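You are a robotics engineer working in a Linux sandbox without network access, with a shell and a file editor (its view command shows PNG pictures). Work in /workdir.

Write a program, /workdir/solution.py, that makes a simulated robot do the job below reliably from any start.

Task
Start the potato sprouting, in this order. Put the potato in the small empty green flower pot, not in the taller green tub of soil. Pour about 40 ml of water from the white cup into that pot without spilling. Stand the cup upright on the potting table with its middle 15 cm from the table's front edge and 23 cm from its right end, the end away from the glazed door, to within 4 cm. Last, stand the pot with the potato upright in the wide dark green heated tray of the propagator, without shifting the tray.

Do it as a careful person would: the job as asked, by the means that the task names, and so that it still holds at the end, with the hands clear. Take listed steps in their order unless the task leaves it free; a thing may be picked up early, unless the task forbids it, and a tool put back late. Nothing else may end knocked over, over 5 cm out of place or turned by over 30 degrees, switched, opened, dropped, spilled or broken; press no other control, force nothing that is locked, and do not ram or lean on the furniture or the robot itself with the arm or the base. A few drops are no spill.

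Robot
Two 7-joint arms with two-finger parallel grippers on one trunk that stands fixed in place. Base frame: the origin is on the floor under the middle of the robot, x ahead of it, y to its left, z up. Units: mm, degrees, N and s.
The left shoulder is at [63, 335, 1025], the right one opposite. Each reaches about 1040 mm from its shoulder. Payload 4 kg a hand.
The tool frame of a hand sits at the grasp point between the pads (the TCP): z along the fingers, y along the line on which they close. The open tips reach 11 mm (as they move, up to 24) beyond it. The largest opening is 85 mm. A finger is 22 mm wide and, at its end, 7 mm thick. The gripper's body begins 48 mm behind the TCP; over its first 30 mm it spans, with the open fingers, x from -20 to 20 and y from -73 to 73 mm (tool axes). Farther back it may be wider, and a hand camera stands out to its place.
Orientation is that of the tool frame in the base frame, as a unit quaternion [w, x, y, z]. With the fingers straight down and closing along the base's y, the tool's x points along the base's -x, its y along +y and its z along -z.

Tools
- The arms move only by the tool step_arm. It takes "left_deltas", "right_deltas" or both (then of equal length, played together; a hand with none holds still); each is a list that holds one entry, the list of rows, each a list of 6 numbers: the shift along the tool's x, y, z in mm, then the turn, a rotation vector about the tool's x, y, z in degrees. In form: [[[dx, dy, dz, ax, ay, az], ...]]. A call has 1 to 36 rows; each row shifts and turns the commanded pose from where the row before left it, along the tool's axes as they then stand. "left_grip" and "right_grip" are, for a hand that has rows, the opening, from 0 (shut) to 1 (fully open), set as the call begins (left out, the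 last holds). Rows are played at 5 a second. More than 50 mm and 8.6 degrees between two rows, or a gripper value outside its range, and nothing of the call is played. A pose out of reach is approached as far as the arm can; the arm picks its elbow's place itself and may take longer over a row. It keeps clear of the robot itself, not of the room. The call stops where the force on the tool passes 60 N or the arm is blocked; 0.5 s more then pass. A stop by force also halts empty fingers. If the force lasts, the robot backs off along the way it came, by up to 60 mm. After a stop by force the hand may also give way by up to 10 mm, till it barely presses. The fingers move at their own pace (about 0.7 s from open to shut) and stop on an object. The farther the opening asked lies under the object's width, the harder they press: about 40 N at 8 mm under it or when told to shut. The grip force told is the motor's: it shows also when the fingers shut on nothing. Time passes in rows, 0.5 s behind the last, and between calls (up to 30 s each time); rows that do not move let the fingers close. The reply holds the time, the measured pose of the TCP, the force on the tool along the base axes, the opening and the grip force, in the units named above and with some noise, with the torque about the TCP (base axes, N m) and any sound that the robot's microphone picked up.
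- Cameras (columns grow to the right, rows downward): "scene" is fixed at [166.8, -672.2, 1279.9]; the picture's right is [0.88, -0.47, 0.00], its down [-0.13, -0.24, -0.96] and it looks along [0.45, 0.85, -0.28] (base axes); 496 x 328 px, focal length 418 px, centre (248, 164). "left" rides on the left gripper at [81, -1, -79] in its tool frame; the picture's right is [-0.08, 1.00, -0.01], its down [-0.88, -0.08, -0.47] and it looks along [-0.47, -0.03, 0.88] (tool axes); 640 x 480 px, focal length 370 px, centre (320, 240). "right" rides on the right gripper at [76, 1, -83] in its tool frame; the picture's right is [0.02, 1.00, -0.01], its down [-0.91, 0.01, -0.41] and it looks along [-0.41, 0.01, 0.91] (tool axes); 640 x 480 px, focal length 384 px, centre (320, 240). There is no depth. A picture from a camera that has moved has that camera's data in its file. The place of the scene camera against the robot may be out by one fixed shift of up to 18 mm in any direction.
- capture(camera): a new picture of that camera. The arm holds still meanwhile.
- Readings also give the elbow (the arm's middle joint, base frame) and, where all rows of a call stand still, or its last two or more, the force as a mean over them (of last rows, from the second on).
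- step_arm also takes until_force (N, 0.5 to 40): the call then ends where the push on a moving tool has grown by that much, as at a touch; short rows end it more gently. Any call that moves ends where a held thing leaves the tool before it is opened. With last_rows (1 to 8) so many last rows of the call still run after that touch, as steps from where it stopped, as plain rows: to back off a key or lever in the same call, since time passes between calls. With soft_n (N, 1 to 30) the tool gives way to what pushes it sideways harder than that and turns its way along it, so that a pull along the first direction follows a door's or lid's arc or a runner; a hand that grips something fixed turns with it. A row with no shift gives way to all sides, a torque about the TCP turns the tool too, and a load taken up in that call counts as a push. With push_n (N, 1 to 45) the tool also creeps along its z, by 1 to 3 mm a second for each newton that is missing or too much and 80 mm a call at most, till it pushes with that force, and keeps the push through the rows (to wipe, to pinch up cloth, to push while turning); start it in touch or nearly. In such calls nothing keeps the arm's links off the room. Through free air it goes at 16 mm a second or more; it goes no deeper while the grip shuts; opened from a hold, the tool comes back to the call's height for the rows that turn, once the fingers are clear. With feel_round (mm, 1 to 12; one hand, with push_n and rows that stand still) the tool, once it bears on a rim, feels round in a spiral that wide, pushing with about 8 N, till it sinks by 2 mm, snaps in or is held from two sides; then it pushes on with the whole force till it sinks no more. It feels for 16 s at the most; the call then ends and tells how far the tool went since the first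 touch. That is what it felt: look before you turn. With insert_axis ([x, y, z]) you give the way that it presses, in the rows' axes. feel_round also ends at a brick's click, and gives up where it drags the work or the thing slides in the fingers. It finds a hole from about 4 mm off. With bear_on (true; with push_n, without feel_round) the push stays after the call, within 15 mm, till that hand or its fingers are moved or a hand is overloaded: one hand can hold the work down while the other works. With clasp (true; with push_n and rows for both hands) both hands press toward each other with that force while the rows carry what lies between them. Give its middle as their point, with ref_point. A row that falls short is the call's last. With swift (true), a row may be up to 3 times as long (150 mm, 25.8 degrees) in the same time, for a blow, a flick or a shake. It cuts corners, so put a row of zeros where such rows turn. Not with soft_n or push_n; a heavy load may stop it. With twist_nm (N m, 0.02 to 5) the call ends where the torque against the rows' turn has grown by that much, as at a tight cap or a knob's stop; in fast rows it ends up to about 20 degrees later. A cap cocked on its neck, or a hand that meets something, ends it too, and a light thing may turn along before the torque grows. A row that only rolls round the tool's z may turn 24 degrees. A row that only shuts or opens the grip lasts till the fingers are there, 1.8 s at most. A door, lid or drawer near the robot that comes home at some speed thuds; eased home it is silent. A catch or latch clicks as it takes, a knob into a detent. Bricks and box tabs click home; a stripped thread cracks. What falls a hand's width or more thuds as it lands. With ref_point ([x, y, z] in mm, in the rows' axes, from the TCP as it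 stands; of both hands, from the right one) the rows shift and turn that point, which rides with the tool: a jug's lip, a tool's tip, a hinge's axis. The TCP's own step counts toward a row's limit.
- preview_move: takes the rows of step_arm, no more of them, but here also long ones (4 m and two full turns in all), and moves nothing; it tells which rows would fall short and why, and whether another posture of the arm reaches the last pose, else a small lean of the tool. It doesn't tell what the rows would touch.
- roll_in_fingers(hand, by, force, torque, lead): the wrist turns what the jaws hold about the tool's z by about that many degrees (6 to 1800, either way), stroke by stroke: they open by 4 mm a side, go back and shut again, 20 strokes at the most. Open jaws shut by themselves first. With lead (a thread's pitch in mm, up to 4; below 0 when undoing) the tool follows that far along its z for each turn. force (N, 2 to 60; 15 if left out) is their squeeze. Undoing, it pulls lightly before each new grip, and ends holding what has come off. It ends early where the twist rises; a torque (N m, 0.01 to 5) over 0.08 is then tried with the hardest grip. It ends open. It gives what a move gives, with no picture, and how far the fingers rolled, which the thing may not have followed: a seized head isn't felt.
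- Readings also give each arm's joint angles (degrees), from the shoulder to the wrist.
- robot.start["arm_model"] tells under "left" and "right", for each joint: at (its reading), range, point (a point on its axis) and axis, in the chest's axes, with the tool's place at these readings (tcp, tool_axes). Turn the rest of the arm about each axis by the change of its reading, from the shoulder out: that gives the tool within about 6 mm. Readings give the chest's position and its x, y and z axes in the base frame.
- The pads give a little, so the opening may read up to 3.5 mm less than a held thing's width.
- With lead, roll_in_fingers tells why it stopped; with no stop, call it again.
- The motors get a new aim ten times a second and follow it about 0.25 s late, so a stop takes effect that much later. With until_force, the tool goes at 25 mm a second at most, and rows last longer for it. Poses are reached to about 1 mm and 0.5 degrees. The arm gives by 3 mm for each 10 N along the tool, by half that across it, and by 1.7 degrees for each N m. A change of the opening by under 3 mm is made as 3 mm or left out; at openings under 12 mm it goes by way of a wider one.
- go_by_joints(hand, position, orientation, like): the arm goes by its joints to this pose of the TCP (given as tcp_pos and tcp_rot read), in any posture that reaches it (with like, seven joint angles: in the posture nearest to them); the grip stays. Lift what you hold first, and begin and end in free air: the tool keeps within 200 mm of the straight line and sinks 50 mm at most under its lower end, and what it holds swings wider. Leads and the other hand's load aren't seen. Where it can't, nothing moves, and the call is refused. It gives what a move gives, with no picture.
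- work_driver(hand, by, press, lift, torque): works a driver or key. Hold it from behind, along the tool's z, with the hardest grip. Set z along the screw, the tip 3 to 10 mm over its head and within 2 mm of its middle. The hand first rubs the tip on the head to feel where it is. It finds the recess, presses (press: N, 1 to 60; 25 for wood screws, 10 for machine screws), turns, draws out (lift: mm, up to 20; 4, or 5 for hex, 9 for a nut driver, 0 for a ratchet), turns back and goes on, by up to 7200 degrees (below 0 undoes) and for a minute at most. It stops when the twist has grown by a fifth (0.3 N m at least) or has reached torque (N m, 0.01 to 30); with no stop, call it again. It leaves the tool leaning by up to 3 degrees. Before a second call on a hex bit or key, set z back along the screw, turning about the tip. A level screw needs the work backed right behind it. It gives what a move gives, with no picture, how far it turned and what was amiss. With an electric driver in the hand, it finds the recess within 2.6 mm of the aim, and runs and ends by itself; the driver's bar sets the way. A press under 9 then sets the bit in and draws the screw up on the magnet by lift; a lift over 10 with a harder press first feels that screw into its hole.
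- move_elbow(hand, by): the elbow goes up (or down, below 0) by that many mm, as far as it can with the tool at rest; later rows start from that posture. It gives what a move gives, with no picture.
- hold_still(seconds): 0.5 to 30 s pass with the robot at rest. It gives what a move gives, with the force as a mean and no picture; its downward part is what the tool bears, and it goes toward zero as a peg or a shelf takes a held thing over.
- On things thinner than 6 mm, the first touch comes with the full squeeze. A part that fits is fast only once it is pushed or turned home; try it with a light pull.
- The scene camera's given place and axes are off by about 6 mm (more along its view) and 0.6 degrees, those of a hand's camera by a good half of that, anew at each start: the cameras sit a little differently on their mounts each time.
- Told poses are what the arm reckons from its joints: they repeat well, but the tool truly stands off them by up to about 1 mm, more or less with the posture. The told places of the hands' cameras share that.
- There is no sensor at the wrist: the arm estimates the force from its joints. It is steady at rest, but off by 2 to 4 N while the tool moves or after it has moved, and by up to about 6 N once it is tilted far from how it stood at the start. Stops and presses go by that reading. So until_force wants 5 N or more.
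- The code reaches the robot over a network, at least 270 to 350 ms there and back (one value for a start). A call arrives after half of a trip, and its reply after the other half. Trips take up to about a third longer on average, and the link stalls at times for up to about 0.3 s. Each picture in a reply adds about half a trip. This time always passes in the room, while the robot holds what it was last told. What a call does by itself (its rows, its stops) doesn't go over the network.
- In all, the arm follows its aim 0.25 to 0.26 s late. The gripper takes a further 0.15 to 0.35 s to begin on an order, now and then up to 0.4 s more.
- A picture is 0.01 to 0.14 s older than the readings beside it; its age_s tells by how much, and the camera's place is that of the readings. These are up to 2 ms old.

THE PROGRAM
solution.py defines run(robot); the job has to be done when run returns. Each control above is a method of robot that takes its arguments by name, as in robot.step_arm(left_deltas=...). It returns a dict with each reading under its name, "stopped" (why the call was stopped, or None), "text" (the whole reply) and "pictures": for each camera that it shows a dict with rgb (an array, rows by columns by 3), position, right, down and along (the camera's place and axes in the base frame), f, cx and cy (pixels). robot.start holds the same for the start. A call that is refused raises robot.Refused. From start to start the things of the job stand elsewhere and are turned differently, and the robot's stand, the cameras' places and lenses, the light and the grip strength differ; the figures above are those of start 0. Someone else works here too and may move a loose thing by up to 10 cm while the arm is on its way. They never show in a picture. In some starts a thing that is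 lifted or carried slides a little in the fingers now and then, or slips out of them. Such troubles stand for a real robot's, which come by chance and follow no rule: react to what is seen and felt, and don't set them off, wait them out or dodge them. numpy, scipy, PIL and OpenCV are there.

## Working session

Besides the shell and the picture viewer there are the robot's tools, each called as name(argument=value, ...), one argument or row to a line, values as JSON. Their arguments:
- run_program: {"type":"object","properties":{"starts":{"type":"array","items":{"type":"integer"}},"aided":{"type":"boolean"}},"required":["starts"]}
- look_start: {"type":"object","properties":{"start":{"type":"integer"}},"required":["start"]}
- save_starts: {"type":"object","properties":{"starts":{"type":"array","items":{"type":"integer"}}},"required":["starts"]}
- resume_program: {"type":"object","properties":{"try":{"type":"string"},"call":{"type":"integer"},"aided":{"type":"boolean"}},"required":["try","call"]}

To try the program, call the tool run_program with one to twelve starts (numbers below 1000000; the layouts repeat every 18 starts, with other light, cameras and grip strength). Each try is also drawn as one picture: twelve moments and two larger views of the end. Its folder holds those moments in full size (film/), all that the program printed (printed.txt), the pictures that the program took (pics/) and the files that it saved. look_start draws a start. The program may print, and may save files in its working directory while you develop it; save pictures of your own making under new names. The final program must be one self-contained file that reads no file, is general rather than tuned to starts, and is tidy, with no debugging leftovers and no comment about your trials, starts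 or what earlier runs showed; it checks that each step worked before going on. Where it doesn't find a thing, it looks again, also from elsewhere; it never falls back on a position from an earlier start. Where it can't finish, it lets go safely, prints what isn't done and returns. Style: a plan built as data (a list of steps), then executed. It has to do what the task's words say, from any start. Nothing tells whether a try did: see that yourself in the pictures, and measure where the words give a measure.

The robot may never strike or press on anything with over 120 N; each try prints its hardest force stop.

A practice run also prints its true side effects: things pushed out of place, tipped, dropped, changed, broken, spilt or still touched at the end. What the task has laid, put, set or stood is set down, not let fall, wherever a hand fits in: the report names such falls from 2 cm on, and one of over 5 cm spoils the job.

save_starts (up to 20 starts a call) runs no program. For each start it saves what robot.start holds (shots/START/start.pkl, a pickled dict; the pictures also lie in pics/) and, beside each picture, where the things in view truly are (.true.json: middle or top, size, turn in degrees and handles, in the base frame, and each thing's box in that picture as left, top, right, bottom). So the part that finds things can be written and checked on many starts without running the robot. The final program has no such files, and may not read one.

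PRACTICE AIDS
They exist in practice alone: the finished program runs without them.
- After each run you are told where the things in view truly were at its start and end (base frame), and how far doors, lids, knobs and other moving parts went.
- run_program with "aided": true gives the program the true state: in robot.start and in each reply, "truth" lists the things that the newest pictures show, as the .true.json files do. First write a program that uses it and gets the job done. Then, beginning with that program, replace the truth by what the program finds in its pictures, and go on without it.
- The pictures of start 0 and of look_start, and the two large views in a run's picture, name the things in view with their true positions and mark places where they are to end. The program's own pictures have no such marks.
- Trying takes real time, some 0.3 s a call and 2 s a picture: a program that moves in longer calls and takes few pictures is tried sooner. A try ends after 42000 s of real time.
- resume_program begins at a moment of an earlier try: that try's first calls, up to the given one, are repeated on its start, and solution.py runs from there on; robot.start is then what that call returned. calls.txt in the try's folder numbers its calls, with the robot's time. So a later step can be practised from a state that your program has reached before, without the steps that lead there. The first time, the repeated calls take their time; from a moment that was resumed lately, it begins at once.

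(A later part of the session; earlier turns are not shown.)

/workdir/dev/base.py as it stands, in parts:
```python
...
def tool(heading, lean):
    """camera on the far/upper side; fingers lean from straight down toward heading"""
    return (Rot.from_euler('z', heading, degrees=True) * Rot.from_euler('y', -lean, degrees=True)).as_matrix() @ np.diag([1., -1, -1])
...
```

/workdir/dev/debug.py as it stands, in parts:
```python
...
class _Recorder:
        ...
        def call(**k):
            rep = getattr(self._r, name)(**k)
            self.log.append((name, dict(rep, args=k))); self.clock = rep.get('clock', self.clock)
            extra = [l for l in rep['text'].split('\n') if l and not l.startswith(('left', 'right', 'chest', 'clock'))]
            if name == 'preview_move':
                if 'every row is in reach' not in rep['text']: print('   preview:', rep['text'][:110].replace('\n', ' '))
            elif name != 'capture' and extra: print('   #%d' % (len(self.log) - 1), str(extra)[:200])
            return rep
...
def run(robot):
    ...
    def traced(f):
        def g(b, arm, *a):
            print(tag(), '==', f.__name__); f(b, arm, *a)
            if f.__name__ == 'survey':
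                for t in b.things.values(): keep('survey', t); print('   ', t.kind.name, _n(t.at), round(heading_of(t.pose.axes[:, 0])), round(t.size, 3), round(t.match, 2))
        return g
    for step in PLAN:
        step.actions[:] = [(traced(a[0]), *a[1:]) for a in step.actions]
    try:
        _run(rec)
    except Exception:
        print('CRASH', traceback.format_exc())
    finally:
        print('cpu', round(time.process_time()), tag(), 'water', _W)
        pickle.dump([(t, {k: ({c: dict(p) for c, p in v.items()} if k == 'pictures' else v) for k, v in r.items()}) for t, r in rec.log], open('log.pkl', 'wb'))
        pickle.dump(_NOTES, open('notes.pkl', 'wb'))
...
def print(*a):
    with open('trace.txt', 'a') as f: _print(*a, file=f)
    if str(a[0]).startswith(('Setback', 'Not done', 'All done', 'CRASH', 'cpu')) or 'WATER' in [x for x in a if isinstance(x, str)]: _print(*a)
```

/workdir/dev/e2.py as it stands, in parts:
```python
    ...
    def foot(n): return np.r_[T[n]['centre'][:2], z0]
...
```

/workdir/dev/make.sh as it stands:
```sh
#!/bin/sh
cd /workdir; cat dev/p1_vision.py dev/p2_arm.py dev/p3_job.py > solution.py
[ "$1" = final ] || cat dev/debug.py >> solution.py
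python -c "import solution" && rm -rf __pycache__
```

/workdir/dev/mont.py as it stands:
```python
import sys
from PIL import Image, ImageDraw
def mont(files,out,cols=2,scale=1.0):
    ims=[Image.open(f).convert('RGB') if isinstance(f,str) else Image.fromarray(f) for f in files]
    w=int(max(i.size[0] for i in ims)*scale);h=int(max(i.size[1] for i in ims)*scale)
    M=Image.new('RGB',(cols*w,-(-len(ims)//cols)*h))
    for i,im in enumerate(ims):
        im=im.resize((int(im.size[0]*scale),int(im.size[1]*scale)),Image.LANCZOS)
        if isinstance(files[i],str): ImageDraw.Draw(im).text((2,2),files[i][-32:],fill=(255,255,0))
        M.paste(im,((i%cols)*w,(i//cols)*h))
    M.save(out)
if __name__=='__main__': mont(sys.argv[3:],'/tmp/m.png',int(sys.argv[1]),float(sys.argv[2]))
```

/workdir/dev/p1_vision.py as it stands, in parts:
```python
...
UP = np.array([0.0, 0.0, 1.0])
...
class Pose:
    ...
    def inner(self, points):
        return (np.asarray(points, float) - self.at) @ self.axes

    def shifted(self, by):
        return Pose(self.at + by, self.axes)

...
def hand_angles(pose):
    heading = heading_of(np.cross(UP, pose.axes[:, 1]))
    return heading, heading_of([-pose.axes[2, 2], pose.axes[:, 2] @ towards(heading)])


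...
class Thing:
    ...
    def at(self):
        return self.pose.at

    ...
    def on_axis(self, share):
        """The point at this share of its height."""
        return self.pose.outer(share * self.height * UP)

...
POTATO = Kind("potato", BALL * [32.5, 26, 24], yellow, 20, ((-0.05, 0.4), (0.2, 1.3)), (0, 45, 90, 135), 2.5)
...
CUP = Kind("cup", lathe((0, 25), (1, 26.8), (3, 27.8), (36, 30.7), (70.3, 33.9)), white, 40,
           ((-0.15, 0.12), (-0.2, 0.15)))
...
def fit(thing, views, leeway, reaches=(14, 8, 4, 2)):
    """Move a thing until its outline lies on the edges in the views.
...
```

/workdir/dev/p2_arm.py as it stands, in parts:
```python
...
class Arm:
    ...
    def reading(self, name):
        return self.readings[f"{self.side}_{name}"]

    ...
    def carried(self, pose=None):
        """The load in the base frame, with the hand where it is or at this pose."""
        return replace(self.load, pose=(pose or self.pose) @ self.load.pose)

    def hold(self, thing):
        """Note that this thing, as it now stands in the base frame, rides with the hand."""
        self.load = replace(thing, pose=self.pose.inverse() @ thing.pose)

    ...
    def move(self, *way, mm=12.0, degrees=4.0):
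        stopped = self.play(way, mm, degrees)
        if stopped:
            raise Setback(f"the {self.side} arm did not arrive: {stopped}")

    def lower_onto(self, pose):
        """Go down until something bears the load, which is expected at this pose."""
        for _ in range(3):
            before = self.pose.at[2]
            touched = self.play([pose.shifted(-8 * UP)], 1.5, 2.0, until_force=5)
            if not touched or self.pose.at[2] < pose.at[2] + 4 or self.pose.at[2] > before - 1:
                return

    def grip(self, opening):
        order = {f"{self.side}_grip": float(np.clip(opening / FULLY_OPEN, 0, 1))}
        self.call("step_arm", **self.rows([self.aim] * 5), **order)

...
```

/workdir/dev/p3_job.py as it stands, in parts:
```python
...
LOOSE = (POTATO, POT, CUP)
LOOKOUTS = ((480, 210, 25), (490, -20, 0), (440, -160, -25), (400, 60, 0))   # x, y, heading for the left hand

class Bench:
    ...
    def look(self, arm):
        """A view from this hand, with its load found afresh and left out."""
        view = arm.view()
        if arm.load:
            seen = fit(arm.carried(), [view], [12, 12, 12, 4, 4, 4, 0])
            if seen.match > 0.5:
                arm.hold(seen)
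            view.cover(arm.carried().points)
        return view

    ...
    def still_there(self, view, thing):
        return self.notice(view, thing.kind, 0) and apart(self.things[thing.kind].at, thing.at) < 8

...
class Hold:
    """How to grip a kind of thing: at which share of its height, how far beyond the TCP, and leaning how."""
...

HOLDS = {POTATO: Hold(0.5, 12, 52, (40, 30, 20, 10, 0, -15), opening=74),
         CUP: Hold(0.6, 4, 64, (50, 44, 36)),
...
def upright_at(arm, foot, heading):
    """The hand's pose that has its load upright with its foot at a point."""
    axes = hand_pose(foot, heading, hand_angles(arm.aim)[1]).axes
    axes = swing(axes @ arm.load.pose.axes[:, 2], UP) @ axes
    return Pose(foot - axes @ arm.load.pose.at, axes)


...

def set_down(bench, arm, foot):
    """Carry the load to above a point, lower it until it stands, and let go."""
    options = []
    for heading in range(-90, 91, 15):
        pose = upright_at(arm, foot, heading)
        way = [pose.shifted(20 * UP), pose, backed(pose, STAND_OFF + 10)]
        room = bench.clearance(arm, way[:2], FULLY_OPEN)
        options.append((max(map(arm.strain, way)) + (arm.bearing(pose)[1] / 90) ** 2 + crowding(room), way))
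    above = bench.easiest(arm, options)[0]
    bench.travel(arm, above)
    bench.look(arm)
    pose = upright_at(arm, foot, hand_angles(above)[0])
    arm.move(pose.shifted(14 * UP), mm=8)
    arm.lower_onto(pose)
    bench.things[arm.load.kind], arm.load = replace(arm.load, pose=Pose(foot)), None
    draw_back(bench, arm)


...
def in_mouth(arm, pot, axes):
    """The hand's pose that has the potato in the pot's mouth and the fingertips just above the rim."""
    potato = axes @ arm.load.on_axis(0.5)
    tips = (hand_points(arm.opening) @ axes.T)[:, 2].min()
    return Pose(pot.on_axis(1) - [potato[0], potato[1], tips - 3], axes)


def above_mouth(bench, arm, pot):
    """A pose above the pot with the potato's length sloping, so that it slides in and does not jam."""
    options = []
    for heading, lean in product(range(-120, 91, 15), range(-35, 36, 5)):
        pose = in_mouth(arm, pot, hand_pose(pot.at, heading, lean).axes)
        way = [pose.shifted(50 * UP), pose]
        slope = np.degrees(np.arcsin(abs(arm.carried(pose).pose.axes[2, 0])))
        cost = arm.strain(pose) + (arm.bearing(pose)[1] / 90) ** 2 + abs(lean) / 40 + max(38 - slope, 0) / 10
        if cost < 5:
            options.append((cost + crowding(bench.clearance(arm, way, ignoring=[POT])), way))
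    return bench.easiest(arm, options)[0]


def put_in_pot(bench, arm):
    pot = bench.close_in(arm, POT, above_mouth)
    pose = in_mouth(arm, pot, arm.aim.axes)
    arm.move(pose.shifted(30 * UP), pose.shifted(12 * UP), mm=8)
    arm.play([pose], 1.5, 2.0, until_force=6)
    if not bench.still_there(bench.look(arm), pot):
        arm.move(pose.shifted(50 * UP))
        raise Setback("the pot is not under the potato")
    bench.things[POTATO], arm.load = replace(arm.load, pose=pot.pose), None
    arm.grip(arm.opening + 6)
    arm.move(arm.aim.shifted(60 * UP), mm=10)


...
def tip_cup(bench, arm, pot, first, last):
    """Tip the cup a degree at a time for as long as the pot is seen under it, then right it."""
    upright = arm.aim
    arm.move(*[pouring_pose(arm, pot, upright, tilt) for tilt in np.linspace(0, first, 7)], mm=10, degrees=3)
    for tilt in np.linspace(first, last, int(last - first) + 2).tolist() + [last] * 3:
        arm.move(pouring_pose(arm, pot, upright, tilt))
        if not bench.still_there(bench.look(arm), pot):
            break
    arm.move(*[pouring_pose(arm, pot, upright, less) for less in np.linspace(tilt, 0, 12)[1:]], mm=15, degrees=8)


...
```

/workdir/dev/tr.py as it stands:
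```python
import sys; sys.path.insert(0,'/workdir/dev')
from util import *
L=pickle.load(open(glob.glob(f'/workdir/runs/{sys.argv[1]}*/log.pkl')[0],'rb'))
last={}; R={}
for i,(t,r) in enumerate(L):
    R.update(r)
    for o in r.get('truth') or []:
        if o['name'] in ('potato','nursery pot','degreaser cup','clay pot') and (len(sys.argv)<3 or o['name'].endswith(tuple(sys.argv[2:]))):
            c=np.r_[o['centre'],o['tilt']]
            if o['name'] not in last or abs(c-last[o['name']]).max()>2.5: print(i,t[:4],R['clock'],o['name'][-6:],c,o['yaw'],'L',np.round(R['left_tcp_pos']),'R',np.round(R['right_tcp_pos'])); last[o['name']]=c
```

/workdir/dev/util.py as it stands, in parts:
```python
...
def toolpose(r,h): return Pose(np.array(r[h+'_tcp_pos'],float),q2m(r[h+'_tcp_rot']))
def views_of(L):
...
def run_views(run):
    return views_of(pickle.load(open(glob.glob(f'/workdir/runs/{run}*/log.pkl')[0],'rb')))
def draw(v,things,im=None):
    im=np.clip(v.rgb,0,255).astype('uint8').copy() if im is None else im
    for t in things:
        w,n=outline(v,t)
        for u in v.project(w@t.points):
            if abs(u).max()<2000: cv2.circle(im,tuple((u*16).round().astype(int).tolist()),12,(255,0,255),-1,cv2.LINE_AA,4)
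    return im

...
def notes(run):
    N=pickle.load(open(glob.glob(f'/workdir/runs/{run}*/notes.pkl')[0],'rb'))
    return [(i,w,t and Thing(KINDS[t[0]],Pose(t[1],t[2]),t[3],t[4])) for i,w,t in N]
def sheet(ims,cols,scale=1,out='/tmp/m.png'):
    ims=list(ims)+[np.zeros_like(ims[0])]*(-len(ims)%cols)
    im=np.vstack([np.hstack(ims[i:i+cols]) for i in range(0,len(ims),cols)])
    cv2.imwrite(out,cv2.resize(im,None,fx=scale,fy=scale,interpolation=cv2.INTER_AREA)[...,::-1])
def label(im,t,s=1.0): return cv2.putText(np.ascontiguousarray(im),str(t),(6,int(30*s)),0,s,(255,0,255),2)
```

```bash
cd /workdir; python dev/tr.py 010_start1 potato "ry pot"| head -12; grep -E "water|load" runs/010_start1/trace.txt | sed -n '1,9p;14p;20p;26p;32,40p'; echo; python dev/tr.py 010_start2 potato "ry pot"; grep -B8 -A3 -m1 "nowhere" runs/010_start2/trace.txt >/dev/null; awk '/== take/{n++} n==5' runs/010_start2/trace.txt | head -20 | cut -c1-200
```

```text
0 star 0.0 potato [514. 216. 924.   3.] 77.0 L [ 344.  151. 1184.] R [ 361. -106. 1184.]
0 star 0.0 ry pot [460.  93. 936.   0.] 21.0 L [ 344.  151. 1184.] R [ 361. -106. 1184.]
9 step 25.8 potato [548. 292. 924.   3.] 78.0 L [498. 271. 992.] R [ 471. -409. 1219.]
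20 step 39.6 potato [546. 292. 944.   5.] 77.0 L [547. 296. 953.] R [ 471. -409. 1219.]
23 step 49.2 potato [ 477.  136. 1036.   38.] 178.0 L [ 478.  136. 1046.] R [ 471. -409. 1219.]
24 step 51.4 potato [ 460.   97. 1037.   47.] -155.0 L [ 462.   97. 1046.] R [ 471. -409. 1219.]
26 step 54.1 potato [ 455.   93. 1000.   47.] -155.0 L [ 457.   94. 1010.] R [ 471. -409. 1219.]
27 step 56.5 potato [455.  93. 989.  47.] -155.0 L [456.  93. 998.] R [ 471. -409. 1219.]
29 step 59.4 potato [457.  95. 933. 127.] 101.0 L [456.  93. 998.] R [ 471. -409. 1219.]
29 step 59.4 ry pot [456.  93. 936.   0.] 24.0 L [456.  93. 998.] R [ 471. -409. 1219.]
118 step 174.1 potato [454.  97. 933. 121.] 106.0 L [ 472.  411. 1217.] R [449.  90. 952.]
118 step 174.1 ry pot [453.  95. 936.   0.] 28.0 L [ 472.  411. 1217.] R [449.  90. 952.]
#21 t40 load [1.9, 1.8, 13.9] [14.9, 0.2, -55.3] 0.77 w 52.8 19.4
#25 t51 load [4.6, 1.9, 9.5] [14.3, 0.6, -55.5] 0.78 w 52.8 19.0
#28 t56 load [3.8, 1.8, 8.7] [11.3, 0.9, -56.2] 0.74 w 52.8 19.1
#45 t82 load [-5.6, -0.3, 10.4] [43.7, -0.2, -37.1] 1.0 w 64.0 15.2
#48 t88 load [-4.4, -0.3, 10.2] [43.5, -0.0, -37.3] 1.0 w 64.0 16.1
#49 t88 water 68.5 tilt 0.4 0.6
#51 t95 load [-5.1, -0.5, 11.0] [43.7, 0.6, -37.1] 1.0 w 64.0 15.3
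#53 t97 load [-5.1, -0.2, 10.9] [43.5, 0.8, -37.3] 1.0 w 64.0 15.5
#55 t98 load [-5.1, -0.5, 11.0] [43.4, 1.2, -37.4] 1.0 w 64.0 15.1
#65 t107 load [-5.0, -1.4, 10.4] [43.0, 3.2, -37.7] 0.95 w 64.0 15.0
#77 t116 load [-4.7, -2.2, 9.5] [43.6, 5.2, -36.9] 0.97 w 64.0 15.2
#89 t126 load [-4.4, -2.4, 9.1] [43.1, 7.0, -37.1] 0.97 w 64.0 14.8
Done: pour the water into the pot
#103 t145 load [-4.7, -0.4, 9.8] [42.7, 2.0, -38.2] 1.0 w 64.0 14.0
#121 t176 load [-7.2, 1.1, 18.6] [37.9, 1.3, -43.0] 1.0 w 74.0 17.6
#124 t184 load [-7.1, -0.6, 18.9] [37.5, 3.3, -43.2] 0.98 w 74.0 17.7
cpu 9 #131 t199 water [68.5, 21.1]

0 star 0.0 potato [487. 165. 917.   3.] -169.0 L [ 342.  158. 1176.] R [ 353. -131. 1176.]
0 star 0.0 ry pot [477.  78. 929.   0.] -88.0 L [ 342.  158. 1176.] R [ 353. -131. 1176.]
13 step 30.9 potato [510. 280. 917.  20.] -172.0 L [498. 177. 965.] R [ 470. -410. 1220.]
14 capt 30.9 potato [508. 278. 917.  13.] -172.0 L [498. 177. 965.] R [ 470. -410. 1220.]
30 step 56.7 potato [507. 279. 937.  15.] -172.0 L [502. 276. 946.] R [ 470. -410. 1220.]
33 step 63.8 potato [ 475.   75. 1027.   53.] 128.0 L [ 476.   74. 1039.] R [ 470. -410. 1220.]
35 step 66.5 potato [475.  77. 989.  53.] 128.0 L [ 476.   76. 1000.] R [ 470. -410. 1220.]
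36 step 69.0 potato [476.  77. 977.  53.] 128.0 L [476.  76. 988.] R [ 470. -410. 1220.]
38 step 71.7 potato [473.  77. 924.  38.] 142.0 L [476.  76. 988.] R [ 470. -410. 1220.]
131 step 192.0 potato [473.  78. 924.  42.] 145.0 L [ 471.  410. 1212.] R [469.  72. 944.]
133 step 194.1 potato [473.  78. 944.  42.] 146.0 L [ 471.  410. 1212.] R [469.  72. 963.]
133 step 194.1 ry pot [475.  76. 948.   0.] -84.0 L [ 471.  410. 1212.] R [469.  72. 963.]
136 step 201.0 potato [713.  57. 949.  43.] 147.0 L [ 471.  410. 1212.] R [709.  50. 968.]
136 step 201.0 ry pot [715.  55. 953.   2.] -84.0 L [ 471.  410. 1212.] R [709.  50. 968.]
138 step 202.6 potato [713.  56. 944.  43.] 147.0 L [ 471.  410. 1212.] R [709.  49. 963.]
138 step 202.6 ry pot [715.  54. 949.   2.] -84.0 L [ 471.  410. 1212.] R [709.  49. 963.]
139 step 206.2 potato [713.  56. 930.  43.] 147.0 L [ 471.  410. 1212.] R [710.  49. 949.]
139 step 206.2 ry pot [715.  54. 934.   2.] -84.0 L [ 471.  410. 1212.] R [710.  49. 949.]
140 step 208.4 potato [753.  63. 923.  37.] -123.0 L [ 471.  410. 1212.] R [710.  49. 949.]
140 step 208.4 ry pot [766.  82. 930.  82.] -49.0 L [ 471.  410. 1212.] R [710.  49. 949.]
#122 t176 == take
#125 t184 at right [424.0, 46.0, 1002.0] [30.0, 42.0] J [66, 12, 12, 118, 52, 17, -70] E 1436
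#126 t184 see pot ([475.0, 75.2, 891.6], 1.006, 1.0, 49)
#128 t187 see pot ([475.2, 75.3, 891.6], 1.008, 1.0, 44)
#130 t189 see pot ([475.3, 75.8, 891.6], 1.008, 1.0, 41)
#132 t192 see pot ([476.0, 76.2, 891.6], 0.995, 0.95, 42)
#134 t194 load [-5.3, 0.9, 17.0] [38.5, -1.6, -42.4] 0.95 w 71.6 18.8
#134 t194 == stand
#136 t201 at right [711.0, 49.0, 968.0] [30.0, 42.0] J [19, 41, -19, 79, 30, 21, -23] E 1342
#137 t201 load [-5.4, 0.6, 18.1] [38.5, -2.4, -42.4] 1.0 w 71.6 18.9
   #139 ["stopped in row 13 (right hand): the force on the tool changed by as much as was asked; the commanded pose now lies on the row's line, as far along as the tool got"]
#139 t206 touch at 0.5
#142 t211 see pot None
#143 t214 at right [490.0, 20.0, 1192.0] [0.0, 37.0] J [48, 16, -9, 73, 34, 72, -61] E 1430
#144 t214 see cup ([539.0, -221.5, 891.6], 1.021, 0.98, 30)
#144 t214 see pot None
#145 t217 at right [440.0, 160.0, 1192.0] [25.0, 37.0] J [53, 22, -16, 65, 32, 68, -47] E 1416
#146 t217 see pot None
#147 t220 at right [400.0, -60.0, 1192.0] [0.0, 37.0] J [48, 0, -11, 91, 33, 72, -65] E 1446
#148 t220 see cup ([538.8, -221.3, 891.6], 1.019, 1.0, 53)
```

```bash
cd /workdir; python dev/tr.py 010_start3 potato "ry pot"| head -18;  grep -B6 -A8 -m1 "slipped" runs/010_start3/trace.txt | cut -c1-260;  grep -B6 -A6 -m1 "in front" runs/010_start2/trace.txt | cut -c1-160
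```

```text
0 star 0.0 potato [594. 256. 923.   3.] 26.0 L [ 341.  160. 1183.] R [ 354. -128. 1183.]
0 star 0.0 ry pot [528.  70. 936.   0.] -92.0 L [ 341.  160. 1183.] R [ 354. -128. 1183.]
17 step 35.1 potato [595. 256. 943.   3.] 26.0 L [588. 253. 950.] R [ 470. -410. 1220.]
20 step 39.9 potato [615. 206. 932. 111.] 180.0 L [ 564.  183. 1044.] R [ 470. -410. 1220.]
21 step 42.1 potato [632. 197. 925. 134.] 164.0 L [ 564.  183. 1043.] R [ 470. -410. 1220.]
38 step 64.2 potato [632. 197. 945. 134.] 164.0 L [628. 202. 950.] R [ 470. -410. 1220.]
41 step 68.9 potato [ 528.   69. 1037.  134.] 164.0 L [ 528.   71. 1044.] R [ 470. -410. 1220.]
43 step 71.5 potato [528.  70. 999. 134.] 164.0 L [ 528.   72. 1005.] R [ 470. -410. 1220.]
44 step 74.0 potato [528.  70. 986. 134.] 164.0 L [528.  71. 993.] R [ 470. -410. 1220.]
46 step 76.6 potato [533.  67. 931. 139.] -156.0 L [528.  71. 993.] R [ 470. -410. 1220.]
46 step 76.6 ry pot [530.  67. 936.   0.] -83.0 L [528.  71. 993.] R [ 470. -410. 1220.]
135 step 186.0 potato [533.  67. 951. 137.] -150.0 L [ 472.  411. 1215.] R [527.  64. 969.]
135 step 186.0 ry pot [531.  67. 955.   0.] -82.0 L [ 472.  411. 1215.] R [527.  64. 969.]
138 step 192.7 potato [768.  37. 957. 138.] -165.0 L [ 472.  411. 1215.] R [761.  35. 975.]
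138 step 192.7 ry pot [766.  37. 962.   2.] -97.0 L [ 472.  411. 1215.] R [761.  35. 975.]
140 step 194.2 potato [768.  38. 951. 138.] -165.0 L [ 472.  411. 1215.] R [761.  35. 968.]
140 step 194.2 ry pot [766.  38. 955.   2.] -97.0 L [ 472.  411. 1215.] R [761.  35. 968.]
141 step 197.8 potato [769.  37. 936. 138.] -165.0 L [ 472.  411. 1215.] R [762.  35. 954.]
#12 t28 see potato ([593.8, 257.0, 896.2], 1.027, 1.0, 22)
#14 t30 see potato ([593.5, 256.2, 896.2], 1.029, 0.99, 15)
#16 t33 see potato ([593.7, 256.3, 896.2], 1.028, 0.92, 15)
#18 t35 load [-0.1, 0.1, 11.7] [35.6, 1.1, -44.9] 0.84 w 52.9 20.3
#18 t35 == put_in_pot
   #20 ['heard: thud', 'stopped in row 15 (left hand): the held thing left the tool; the commanded pose is now the measured one']
Setback: the potato slipped out of the fingers.
#22 t44 at left [497.0, 90.0, 1046.0] [-29.0, 25.0] J [-2, 13, -38, 100, 14, 45, -12] E 1435
#23 t44 see cup ([523.4, -86.9, 896.2], 1.016, 1.0, 45)
#23 t44 see pot ([528.5, 71.3, 896.2], 1.011, 1.0, 78)
#24 t44 == take
#27 t51 at left [541.0, 230.0, 991.0] [27.0, 40.0] J [20, 17, -15, 113, 60, 46, -102] E 1428
#28 t51 see potato ([635.1, 196.9, 896.2], 1.056, 0.94, 42)
#30 t54 at left [585.0, 229.0, 992.0] [-33.0, 40.0] J [-50, 35, -72, 112, 48, 23, -14] E 1372
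#31 t54 see potato ([634.6, 197.6, 896.2], 1.032, 0.99, 41)
Done: find the things on the table
#8 t19 == take
#11 t28 at left [512.0, 186.0, 1002.0] [-137.0, 20.0] J [-23, 51, -71, 70, 27, 91, 97] E 1296
#12 t28 see pot ([476.3, 77.7, 891.6], 1.011, 0.89, 64)
#12 t28 see potato ([486.1, 165.5, 891.6], 1.022, 0.99, 27)
#14 t31 see potato None
Setback: the potato is not in front of the fingers.
#17 t40 at left [447.0, 96.0, 1042.0] [-32.0, 25.0] J [-12, 8, -47, 108, 9, 42, -7] E 1442
#18 t40 see potato ([509.1, 278.8, 891.6], 1.019, 0.93, 23)
#18 t40 see cup ([499.3, -80.9, 891.6], 1.021, 1.0, 33)
#18 t40 see pot ([476.4, 76.9, 891.6], 1.005, 1.0, 79)
#19 t40 == take
#22 t47 at left [467.0, 261.0, 996.0] [23.0, 30.0] J [-3, 7, -32, 119, 41, 42, -78] E 1443
```

```bash
cd /workdir; python - <<'E'
import sys; sys.path.insert(0,'/workdir/dev')
from util import *
L=pickle.load(open('/workdir/runs/010_start2/log.pkl','rb'))
for i in range(129,142): r=L[i][1]; print(i,L[i][0][:4],r.get('right_tcp_pos'),r.get('right_force'),r.get('right_torque'),r.get('right_gripper_width'),r.get('right_gripper_force'),r.get('heard')) if L[i][0]=='step_arm' else 0
V={v.i:v for v in views_of(L)}
sheet([draw(V[i],[]) for i in (132,137,142)],3,.7)
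E
sed -n 138,141p runs/010_start2/calls.txt
```

```text
129 step [469.7, 72.3, 943.1] [0.0, 2.0, -0.1] [-0.3, 0.02, -0.15] 85.2 0.0 None
131 step [469.4, 72.0, 944.2] [1.1, 2.4, 2.2] [-0.3, 0.06, -0.11] 71.6 18.6 None
133 step [469.0, 71.8, 963.2] [0.2, 1.8, -2.8] [-0.26, 0.04, -0.17] 71.6 18.8 None
136 step [709.2, 50.0, 967.9] [0.5, 1.0, -0.9] [-0.34, 0.19, -0.05] 71.6 18.9 None
138 step [708.8, 49.1, 963.4] [0.1, 2.3, -1.5] [-0.33, 0.05, -0.15] 71.6 18.6 None
139 step [709.6, 49.2, 948.9] [-0.4, 2.0, 1.7] [-0.46, 0.13, -0.17] 71.6 19.6 None
140 step [709.6, 49.2, 948.9] [-0.6, 1.9, 0.2] [-0.22, -0.04, -0.07] 85.2 0.0 None
141 step [658.7, 15.9, 1015.2] [1.2, 1.7, -0.5] [-0.4, 0.09, 0.03] 85.2 0.0 None
138 202.6 s step_arm
139 206.2 s step_arm
140 208.4 s step_arm
141 211.0 s step_arm
```

View /tmp/m.png

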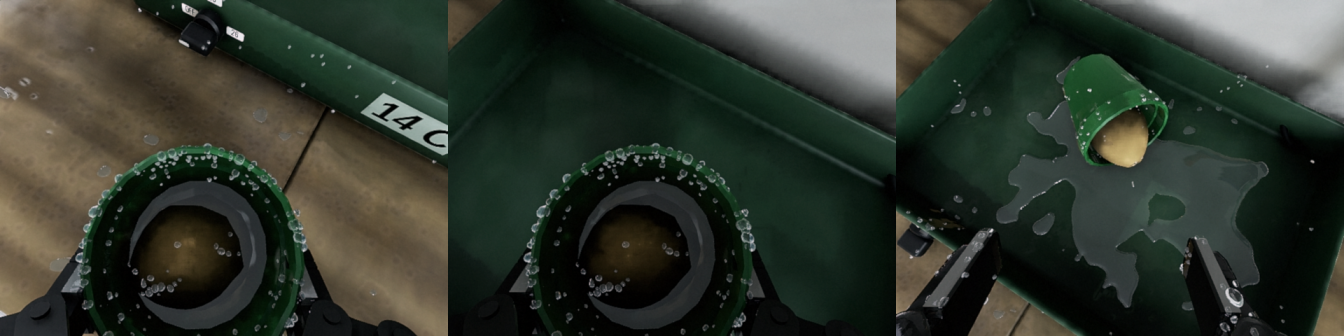

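```bash
cd /workdir; cat > solution.py <<'E'
def run(robot):
    def show(r):
        print(r['clock'], r['right_gripper_width'], r['right_gripper_force'], r['right_force'], [(t['centre'], t['tilt'], t['yaw']) for t in r['truth'] if t['name']=='nursery pot'])
    show(robot.start)
    for g in (None, None, None, 72, 75.5, 79, 85, None):
        k = {'right_grip': g/85} if g else {}
        show(robot.step_arm(right_deltas=[[[0]*6]], **k))
E
```

```text
(no output)
```

resume_program(
  try="010_start2",
  call=139,
  aided=true,
)

```text
start 2: the program ran to its end; ended at 217 s after 8 calls; force stops 0; side effects: none; picture: runs/011_start2/film.png
truly, at the start (base frame, mm): potato middle [487.0, 165.0, 917.0], turned -169.0 degrees; nursery pot middle [477.0, 78.0, 929.0], turned -88.0 degrees; degreaser cup middle [499.0, -80.0, 928.0], turned 32.0 degrees; potting table top top [478.0, 48.0, 893.0], turned -88.0 degrees; propagator tray top [718.0, 54.0, 897.0], turned -88.0 degrees; grow light switch middle [678.0, -77.0, 1235.0], turned to -14.0 degrees (shut -14.0, open 14.0); propagator heat dial middle [593.0, 151.0, 919.0], turned to 0.0 degrees (shut 0.0, open 180.0); clay pot middle [508.0, 436.0, 947.0], turned -47.0 degrees; heated propagator middle [728.0, 55.0, 1071.0], turned -88.0 degrees
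truly, at the end (base frame, mm): potato middle [713.0, 55.0, 928.0], turned 148.0 degrees; nursery pot middle [715.0, 53.0, 933.0], turned -82.0 degrees; degreaser cup middle [541.0, -221.0, 928.0], turned 5.0 degrees; potting table top top [478.0, 48.0, 893.0], turned -88.0 degrees; propagator tray top [718.0, 54.0, 897.0], turned -88.0 degrees; propagator heat dial middle [593.0, 151.0, 919.0], turned to 0.0 degrees (shut 0.0, open 180.0); heated propagator middle [728.0, 55.0, 1071.0], turned -88.0 degrees; clay pot middle [508.0, 436.0, 947.0], turned -47.0 degrees; heated propagator cord middle [870.0, -193.0, 928.0]; heated propagator plug middle [895.0, -241.0, 1073.0], turned -88.0 degrees; tub of potting soil middle [719.0, 431.0, 953.0], turned -29.0 degrees; garden rag middle [728.0, -321.0, 895.0], its own corners [[637.0, -282.0, 894.0], [637.0, -283.0, 896.0], [815.0, -282.0, 896.0], [816.0, -280.0, 894.0]], 57% lying open
truly, parts that move: grow light switch turns from -14 (shut) to 14 (open) degrees: -14 at the start, -14 to -14 on the way, -14 at the end; propagator heat dial turns from 0 (shut) to 180 (open) degrees: 0 at the start, 0 to 0 on the way, 0 at the end; chervil drawer slides from 0 (shut) to 115 (open) mm: 0 at the start, 0 to 0 on the way, 0 at the end; cress drawer slides from 0 (shut) to 115 (open) mm: 0 at the start, 0 to 0 on the way, 0 at the end; poppy drawer slides from 0 (shut) to 115 (open) mm: 0 at the start, 0 to 0 on the way, 0 at the end
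206.2 71.6 19.2 [-0.4, 2.0, 1.7] [([715.0, 54.0, 934.0], 2, -84.0)]
207.2 71.6 18.6 [-0.3, 2.3, 1.5] [([715.0, 54.0, 934.0], 2, -84.0)]
208.3 71.6 18.9 [-0.3, 2.3, 1.4] [([715.0, 54.0, 934.0], 2, -84.0)]
209.4 71.6 18.4 [-0.2, 2.2, 1.3] [([715.0, 54.0, 934.0], 2, -84.0)]
211.2 73.2 4.0 [0.1, 2.1, 0.5] [([715.0, 54.0, 933.0], 0, -82.0)]
212.7 76.0 0.1 [0.4, 2.2, -0.5] [([715.0, 53.0, 933.0], 0, -82.0)]
214.2 79.2 0.1 [0.4, 2.1, -0.7] [([715.0, 53.0, 933.0], 0, -82.0)]
215.7 85.2 0.0 [0.4, 2.1, -0.7] [([715.0, 53.0, 933.0], 0, -82.0)]
216.8 85.2 0.2 [0.4, 2.1, -0.7] [([715.0, 53.0, 933.0], 0, -82.0)]
```

```bash
cd /workdir; cat > solution.py <<'E'
def run(robot):
    def show(r):
        print(r['clock'], r['right_gripper_width'], r['right_gripper_force'], r['right_force'], [(t['centre'], t['tilt'], t['yaw']) for t in r['truth'] if t['name']=='nursery pot'])
    show(robot.step_arm(right_deltas=[[[0]*6]], right_grip=1.0))
    show(robot.step_arm(right_deltas=[[[0]*6]]))
E
```

```text
(no output)
```

resume_program(
  try="010_start2",
  call=139,
  aided=true,
)

```text
start 2: the program ran to its end; ended at 209 s after 2 calls; force stops 0; side effects: nursery pot tipped; picture: runs/012_start2/film.png
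truly, at the start (base frame, mm): potato middle [487.0, 165.0, 917.0], turned -169.0 degrees; nursery pot middle [477.0, 78.0, 929.0], turned -88.0 degrees; degreaser cup middle [499.0, -80.0, 928.0], turned 32.0 degrees; potting table top top [478.0, 48.0, 893.0], turned -88.0 degrees; propagator tray top [718.0, 54.0, 897.0], turned -88.0 degrees; grow light switch middle [678.0, -77.0, 1235.0], turned to -14.0 degrees (shut -14.0, open 14.0); propagator heat dial middle [593.0, 151.0, 919.0], turned to 0.0 degrees (shut 0.0, open 180.0); clay pot middle [508.0, 436.0, 947.0], turned -47.0 degrees; heated propagator middle [728.0, 55.0, 1071.0], turned -88.0 degrees
truly, at the end (base frame, mm): potato middle [753.0, 63.0, 923.0], turned -123.0 degrees; nursery pot middle [766.0, 82.0, 930.0], turned -49.0 degrees; degreaser cup middle [541.0, -221.0, 928.0], turned 5.0 degrees; potting table top top [478.0, 48.0, 893.0], turned -88.0 degrees; propagator tray top [718.0, 54.0, 897.0], turned -88.0 degrees; propagator heat dial middle [593.0, 151.0, 919.0], turned to 0.0 degrees (shut 0.0, open 180.0); heated propagator middle [728.0, 55.0, 1071.0], turned -88.0 degrees; clay pot middle [508.0, 436.0, 947.0], turned -47.0 degrees; heated propagator cord middle [870.0, -193.0, 928.0]; heated propagator plug middle [895.0, -241.0, 1073.0], turned -88.0 degrees; tub of potting soil middle [719.0, 431.0, 953.0], turned -29.0 degrees; garden rag middle [728.0, -321.0, 895.0], its own corners [[637.0, -282.0, 894.0], [637.0, -283.0, 896.0], [815.0, -282.0, 896.0], [816.0, -280.0, 894.0]], 57% lying open
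truly, parts that move: grow light switch turns from -14 (shut) to 14 (open) degrees: -14 at the start, -14 to -14 on the way, -14 at the end; propagator heat dial turns from 0 (shut) to 180 (open) degrees: 0 at the start, 0 to 0 on the way, 0 at the end
207.6 85.2 0.1 [-0.6, 2.0, 0.2] [([766.0, 82.0, 930.0], 82, -49.0)]
208.7 85.2 0.1 [-0.6, 1.9, 0.1] [([766.0, 82.0, 930.0], 82, -49.0)]
```

```bash
cd /workdir; cat > solution.py <<'E'
def run(robot):
    def show(r):
        print(r['clock'], r['right_gripper_width'], r['right_gripper_force'], r['right_force'], [(t['centre'], t['tilt'], t['yaw']) for t in r['truth'] if t['name']=='nursery pot'])
    for g in (72, 75.5, 79, 85):
        k = {'right_grip': g/85} if g else {}
        show(robot.step_arm(right_deltas=[[[0]*6]], **k))
E
```

```text
(no output)
```

resume_program(
  try="010_start2",
  call=139,
  aided=true,
)

```text
start 2: the program ran to its end; ended at 213 s after 4 calls; force stops 0; side effects: nursery pot tipped; spilled 4 ml or g; something was spilt; picture: runs/013_start2/film.png
truly, at the start (base frame, mm): potato middle [487.0, 165.0, 917.0], turned -169.0 degrees; nursery pot middle [477.0, 78.0, 929.0], turned -88.0 degrees; degreaser cup middle [499.0, -80.0, 928.0], turned 32.0 degrees; potting table top top [478.0, 48.0, 893.0], turned -88.0 degrees; propagator tray top [718.0, 54.0, 897.0], turned -88.0 degrees; grow light switch middle [678.0, -77.0, 1235.0], turned to -14.0 degrees (shut -14.0, open 14.0); propagator heat dial middle [593.0, 151.0, 919.0], turned to 0.0 degrees (shut 0.0, open 180.0); clay pot middle [508.0, 436.0, 947.0], turned -47.0 degrees; heated propagator middle [728.0, 55.0, 1071.0], turned -88.0 degrees
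truly, at the end (base frame, mm): potato middle [768.0, 57.0, 925.0], turned 121.0 degrees; nursery pot middle [743.0, 70.0, 930.0], turned -120.0 degrees; degreaser cup middle [541.0, -221.0, 928.0], turned 5.0 degrees; potting table top top [478.0, 48.0, 893.0], turned -88.0 degrees; propagator tray top [718.0, 54.0, 897.0], turned -88.0 degrees; propagator heat dial middle [593.0, 151.0, 919.0], turned to 0.0 degrees (shut 0.0, open 180.0); heated propagator middle [728.0, 55.0, 1071.0], turned -88.0 degrees; clay pot middle [508.0, 436.0, 947.0], turned -47.0 degrees; heated propagator cord middle [870.0, -193.0, 928.0]; heated propagator plug middle [895.0, -241.0, 1073.0], turned -88.0 degrees; tub of potting soil middle [719.0, 431.0, 953.0], turned -29.0 degrees; garden rag middle [728.0, -321.0, 895.0], its own corners [[637.0, -282.0, 894.0], [637.0, -283.0, 896.0], [815.0, -282.0, 896.0], [816.0, -280.0, 894.0]], 57% lying open
truly, parts that move: grow light switch turns from -14 (shut) to 14 (open) degrees: -14 at the start, -14 to -14 on the way, -14 at the end; propagator heat dial turns from 0 (shut) to 180 (open) degrees: 0 at the start, 0 to 0 on the way, 0 at the end
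208.0 72.0 0.0 [0.6, 2.2, 0.2] [([743.0, 70.0, 930.0], 82, -120.0)]
209.5 76.0 0.1 [0.6, 2.2, 0.3] [([743.0, 70.0, 930.0], 82, -120.0)]
211.2 79.2 0.0 [0.6, 2.2, 0.3] [([743.0, 70.0, 930.0], 82, -120.0)]
212.4 85.2 0.1 [0.7, 2.3, 0.3] [([743.0, 70.0, 930.0], 82, -120.0)]
```

```bash
cd /workdir; cat dev/p1_vision.py dev/p2_arm.py > solution.py; cat >> solution.py <<'E'
def run(robot):
    R = dict(robot.start)
    def pot(): return [t for t in R['truth'] if t['name']=='nursery pot'][0]
    def go(rows, **k): R.update(robot.step_arm(right_deltas=[rows], **k))
    def s(): return R['right_gripper_width'], R['right_gripper_force'], [int(c) for c in pot()['centre']], pot()['tilt']
    ax = Rotation.from_quat(np.roll(R['right_tcp_rot'], -1)).as_matrix()
    up = lambda d: [*(ax.T @ UP * d).tolist(), 0, 0, 0]
    go([[0]*6])
    for i in range(9):
        a = s(); go([[0]*6], right_grip=1.0); print(R['clock'], a, '->', s())
        if pot()['tilt'] > 20: return
        go([[0]*6], right_grip=67.5/85); go([up(5)]*3); go([up(-1.5)]*16, until_force=5)
E
```

```text
(no output)
```

resume_program(
  try="010_start2",
  call=139,
  aided=true,
)

```text
start 2: the program ran to its end; ended at 284 s after 37 calls; force stops 0; side effects: nursery pot is still touched; picture: runs/014_start2/film.png
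truly, at the start (base frame, mm): potato middle [487.0, 165.0, 917.0], turned -169.0 degrees; nursery pot middle [477.0, 78.0, 929.0], turned -88.0 degrees; degreaser cup middle [499.0, -80.0, 928.0], turned 32.0 degrees; potting table top top [478.0, 48.0, 893.0], turned -88.0 degrees; propagator tray top [718.0, 54.0, 897.0], turned -88.0 degrees; grow light switch middle [678.0, -77.0, 1235.0], turned to -14.0 degrees (shut -14.0, open 14.0); propagator heat dial middle [593.0, 151.0, 919.0], turned to 0.0 degrees (shut 0.0, open 180.0); clay pot middle [508.0, 436.0, 947.0], turned -47.0 degrees; heated propagator middle [728.0, 55.0, 1071.0], turned -88.0 degrees
truly, at the end (base frame, mm): potato middle [720.0, 55.0, 928.0], turned 148.0 degrees; nursery pot middle [722.0, 53.0, 933.0], turned -82.0 degrees; degreaser cup middle [541.0, -221.0, 928.0], turned 5.0 degrees; potting table top top [478.0, 48.0, 893.0], turned -88.0 degrees; propagator tray top [718.0, 54.0, 897.0], turned -88.0 degrees; propagator heat dial middle [593.0, 151.0, 919.0], turned to 0.0 degrees (shut 0.0, open 180.0); heated propagator middle [728.0, 55.0, 1071.0], turned -88.0 degrees; clay pot middle [508.0, 436.0, 947.0], turned -47.0 degrees; heated propagator cord middle [870.0, -193.0, 928.0]; heated propagator plug middle [895.0, -241.0, 1073.0], turned -88.0 degrees; tub of potting soil middle [719.0, 431.0, 953.0], turned -29.0 degrees; garden rag middle [728.0, -321.0, 895.0], its own corners [[637.0, -282.0, 894.0], [637.0, -283.0, 896.0], [815.0, -282.0, 896.0], [816.0, -280.0, 894.0]], 57% lying open
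truly, parts that move: grow light switch turns from -14 (shut) to 14 (open) degrees: -14 at the start, -14 to -14 on the way, -14 at the end; propagator heat dial turns from 0 (shut) to 180 (open) degrees: 0 at the start, 0 to 0 on the way, 0 at the end
208.7 (71.6, 18.6, [715, 54, 934], 2) -> (85.2, 0.1, [715, 53, 933], 0)
217.3 (71.6, 17.9, [716, 52, 933], 0) -> (84.8, 0.1, [716, 52, 933], 0)
225.4 (71.6, 18.4, [717, 53, 933], 0) -> (84.8, 0.1, [717, 53, 933], 0)
234.3 (71.6, 19.0, [717, 52, 933], 0) -> (84.8, 0.0, [717, 52, 933], 0)
242.2 (71.6, 19.7, [718, 53, 933], 0) -> (85.2, 0.0, [718, 53, 933], 0)
250.7 (71.6, 17.6, [719, 53, 933], 0) -> (85.2, 0.1, [719, 53, 933], 0)
259.3 (71.6, 19.7, [719, 53, 933], 0) -> (85.2, 0.1, [719, 53, 933], 0)
267.8 (71.6, 19.5, [720, 53, 933], 0) -> (85.2, 0.0, [720, 53, 933], 0)
276.4 (71.6, 20.2, [721, 52, 933], 0) -> (85.2, 0.0, [721, 52, 933], 0)
```

```bash
cd /workdir; cat > dev/inhand.py <<'E'
import sys; sys.path.insert(0,'/workdir/dev')
from util import *
for d in sorted(glob.glob(f'/workdir/runs/{sys.argv[1]}*/log.pkl')):
    L=pickle.load(open(d,'rb')); R={}; last={}; print(d.split('/')[-2])
    for i,(t,r) in enumerate(L):
        R.update(r)
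        if t!='step_arm': continue
        for h in ('left','right'):
            if R[h+'_gripper_force']<6: last.pop(h,None); continue
            P=toolpose(R,h)
            for o in r.get('truth') or []:
                if 'centre' in o and np.linalg.norm(P.at-o['centre'])<40 and o['name'] in (('potato','degreaser cup') if h=='left' else ('nursery pot',)):
                    c=P.inner(o['centre'])
                    if h not in last or np.linalg.norm(c-last[h])>2.2: print('  ',i,R['clock'],o['name'][-6:],c.round(1),o['tilt'],R[h+'_gripper_width'],R[h+'_gripper_force'],'NEW' if h not in last else 'SLID'); last[h]=c
E
python dev/inhand.py 010
```

```text
010_start1
   18 37.4 potato [1.  0.6 9.7] 5 52.8 19.0 NEW
   24 51.4 potato [ 2.8 -0.9  9.2] 47 52.8 19.0 SLID
   42 79.7 er cup [-2.6 -0.7  8.1] 0 64.0 15.5 NEW
   118 174.1 ry pot [-5.9  1.  16.3] 0 74.0 18.7 NEW
010_start2
   28 54.4 potato [ 1.3 -0.7 11.6] 15 53.2 36.7 NEW
   51 90.5 er cup [-2.9  0.5  8.5] 0 62.8 23.2 NEW
   115 159.2 er cup [ 0.5 -0.3  7.8] 3 62.0 18.5 SLID
   131 192.0 ry pot [-5.  -0.6 15.9] 0 71.6 18.6 NEW
010_start3
   15 32.9 potato [ 1.6  0.6 10.4] 3 52.9 19.6 NEW
   36 62.0 potato [1.4 1.2 7.2] 134 52.9 23.1 NEW
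   59 94.6 er cup [-3.8  0.1  6.9] 0 63.6 17.2 NEW
   64 100.7 er cup [-1.7  0.3  9.2] 3 62.9 14.5 SLID
   133 183.8 ry pot [-4.6  0.6 13.7] 0 75.1 23.6 NEW
```

```bash
cd /workdir; cat > /tmp/b.py <<'E'
import sys,time; sys.path.insert(0,'/workdir/dev')
from util import *
ims=[]
for run in ('010_start1','010_start2','010_start3'):
    V={v.i:v for v in run_views(run)}; n=0
    for i,w,t in notes(run):
        if w=='load' and (t.kind is POTATO and n<3 or t.kind is CUP and i in range(84,86) or t.kind is CUP and n==3 and i>84):
            if n>=4: continue
            v=V[i]; n+=1; im=draw(v,[t]); im=(im*(0.7+0.3*v.free[...,None])).astype('uint8')
            nm={'potato':'potato','cup':'degreaser cup'}[t.kind.name]
            e=(t.on_axis(.5)-v.truth[nm]['centre'])@v.tool.axes
            ims.append(label(im[150:,120:520],f'{i} {e.round(0)} {t.match:.2f}',.7))
sheet(ims,4,.85)
E
python /tmp/b.py
```

```text
(no output)
```

View /tmp/m.png

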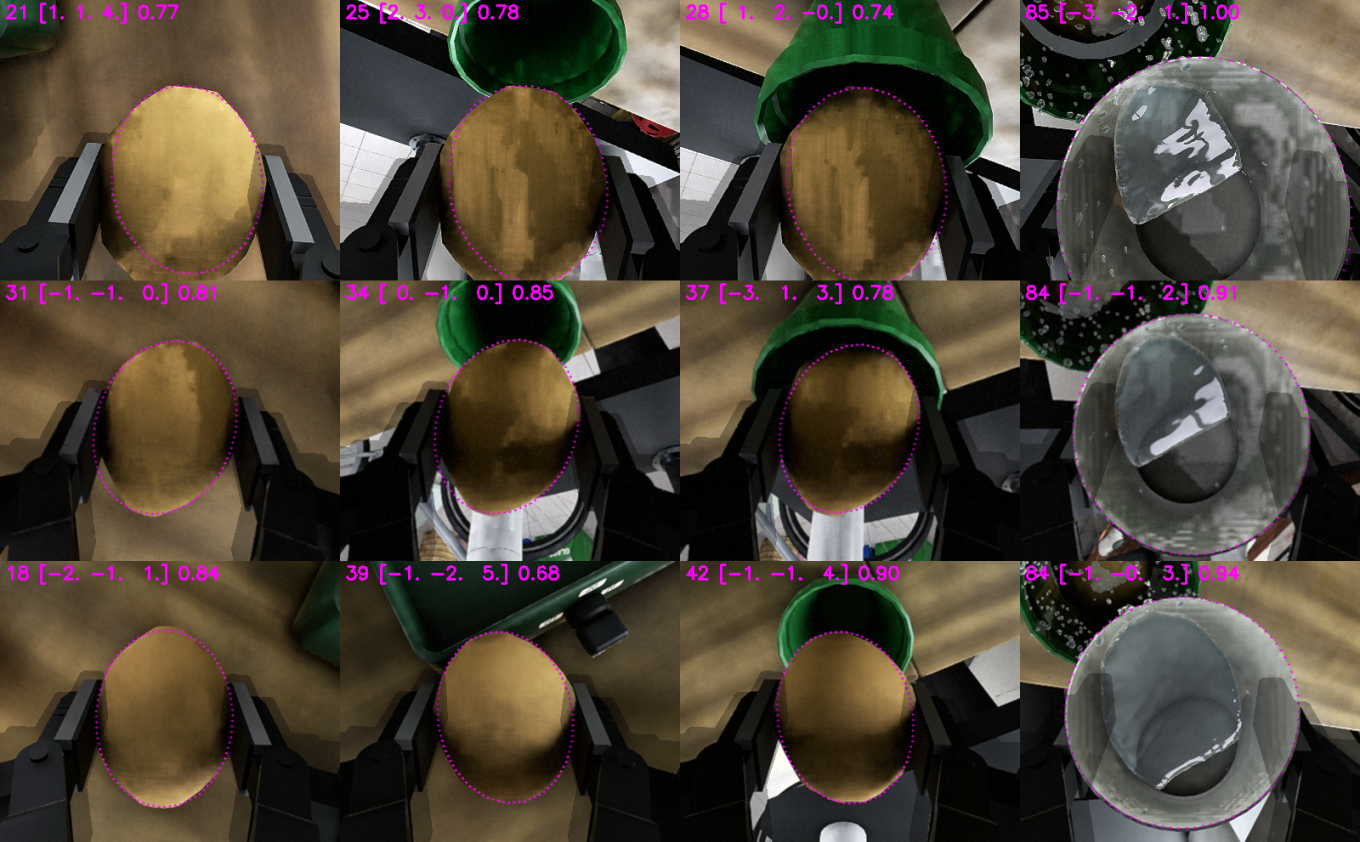

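```bash
cd /workdir; python - <<'E'
s=open('dev/p3_job.py').read()
def rep(a,b):
    global s
    assert s.count(a)==1,a
    s=s.replace(a,b)
rep("((480, 210, 25), (490, -20, 0), (440, -160, -25), (400, 60, 0))","((480, 200, 18), (480, -50, 18), (440, -160, -25), (400, 60, 0))")
rep('''        """A view from this hand, with its load found afresh and left out."""
        view = arm.view()
        if arm.load:
            seen = fit(arm.carried(), [view], [12, 12, 12, 4, 4, 4, 0])
            if seen.match > 0.5:
                arm.hold(seen)
''','''        """A view from this hand with its load left out; a load that has slid is found afresh."""
        view = arm.view()
        if arm.load:
            held = arm.carried()
            seen = fit(held, [view], [12, 12, 12, 0, 0, 0, 0])
            if seen.match > 0.6 and np.linalg.norm(seen.at - held.at) > 1.5 * held.kind.slack:
                arm.hold(fit(seen, [view], [6, 6, 6, 3, 3, 3, 0]))
''')
rep("Hold(0.5, 12, 52, (40, 30, 20, 10, 0, -15), opening=74)","Hold(0.5, 14.5, 51, (27, 15, 0, -15), opening=74)")
rep("tips - 3]","tips - 1.5]")
rep("range(-35, 36, 5)","range(-15, 16, 5)")
rep("abs(lean) / 40 + max(38 - slope, 0) / 10","abs(lean) / 20 + max(25 - slope, 0) / 15")
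rep('''    arm.grip(arm.opening + 6)
''','''    arm.grip(arm.opening + 5)
    arm.grip(arm.opening - 8)
''')
rep('''    pose = upright_at(arm, foot, hand_angles(above)[0])
    arm.move(pose.shifted(14 * UP), mm=8)
    arm.lower_onto(pose)
''','''    for _ in range(3):
        pose = upright_at(arm, foot, hand_angles(above)[0])
        arm.move(pose.shifted(12 * UP), mm=8)
        arm.lower_onto(pose)
        if load_stands(bench, arm, foot):
            break
''')
rep('''def set_down(''','''def load_stands(bench, arm, foot):
    """Whether the load rests upright on what is under it, with the hand not pressing on it."""
    arm.call("hold_still", seconds=1.0)
    pressing = arm.reading("mean force")[2] > 12
    bench.look(arm)
    return not pressing and arm.carried().pose.tilt < 7 and abs(arm.carried().at[2] - foot[2]) < 7


def set_down(''')
rep('''    """Tip the cup a degree at a time for as long as the pot is seen under it, then right it."""
    upright = arm.aim
''','''    """Tip the cup a degree at a time, for as long as it sits fast and the pot is seen under it; then right it."""
    upright, cup = arm.aim, arm.load
''')
rep("        if not bench.still_there(bench.look(arm), pot):\n            break","        if not bench.still_there(bench.look(arm), pot) or arm.load is not cup:\n            break")
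open('dev/p3_job.py','w').write(s)
s=open('dev/debug.py').read()
rep("'water', _W)","'water', _W, 'z', _Z)")
rep("_W = []","_W = []; _Z = []")
rep("            if f.__name__ == 'survey':\n","            if f.__name__ == 'survey':\n                _Z.append(round(float(b.height), 1))\n")
open('dev/debug.py','w').write(s)
E
dev/make.sh
```

```text
(no output)
```

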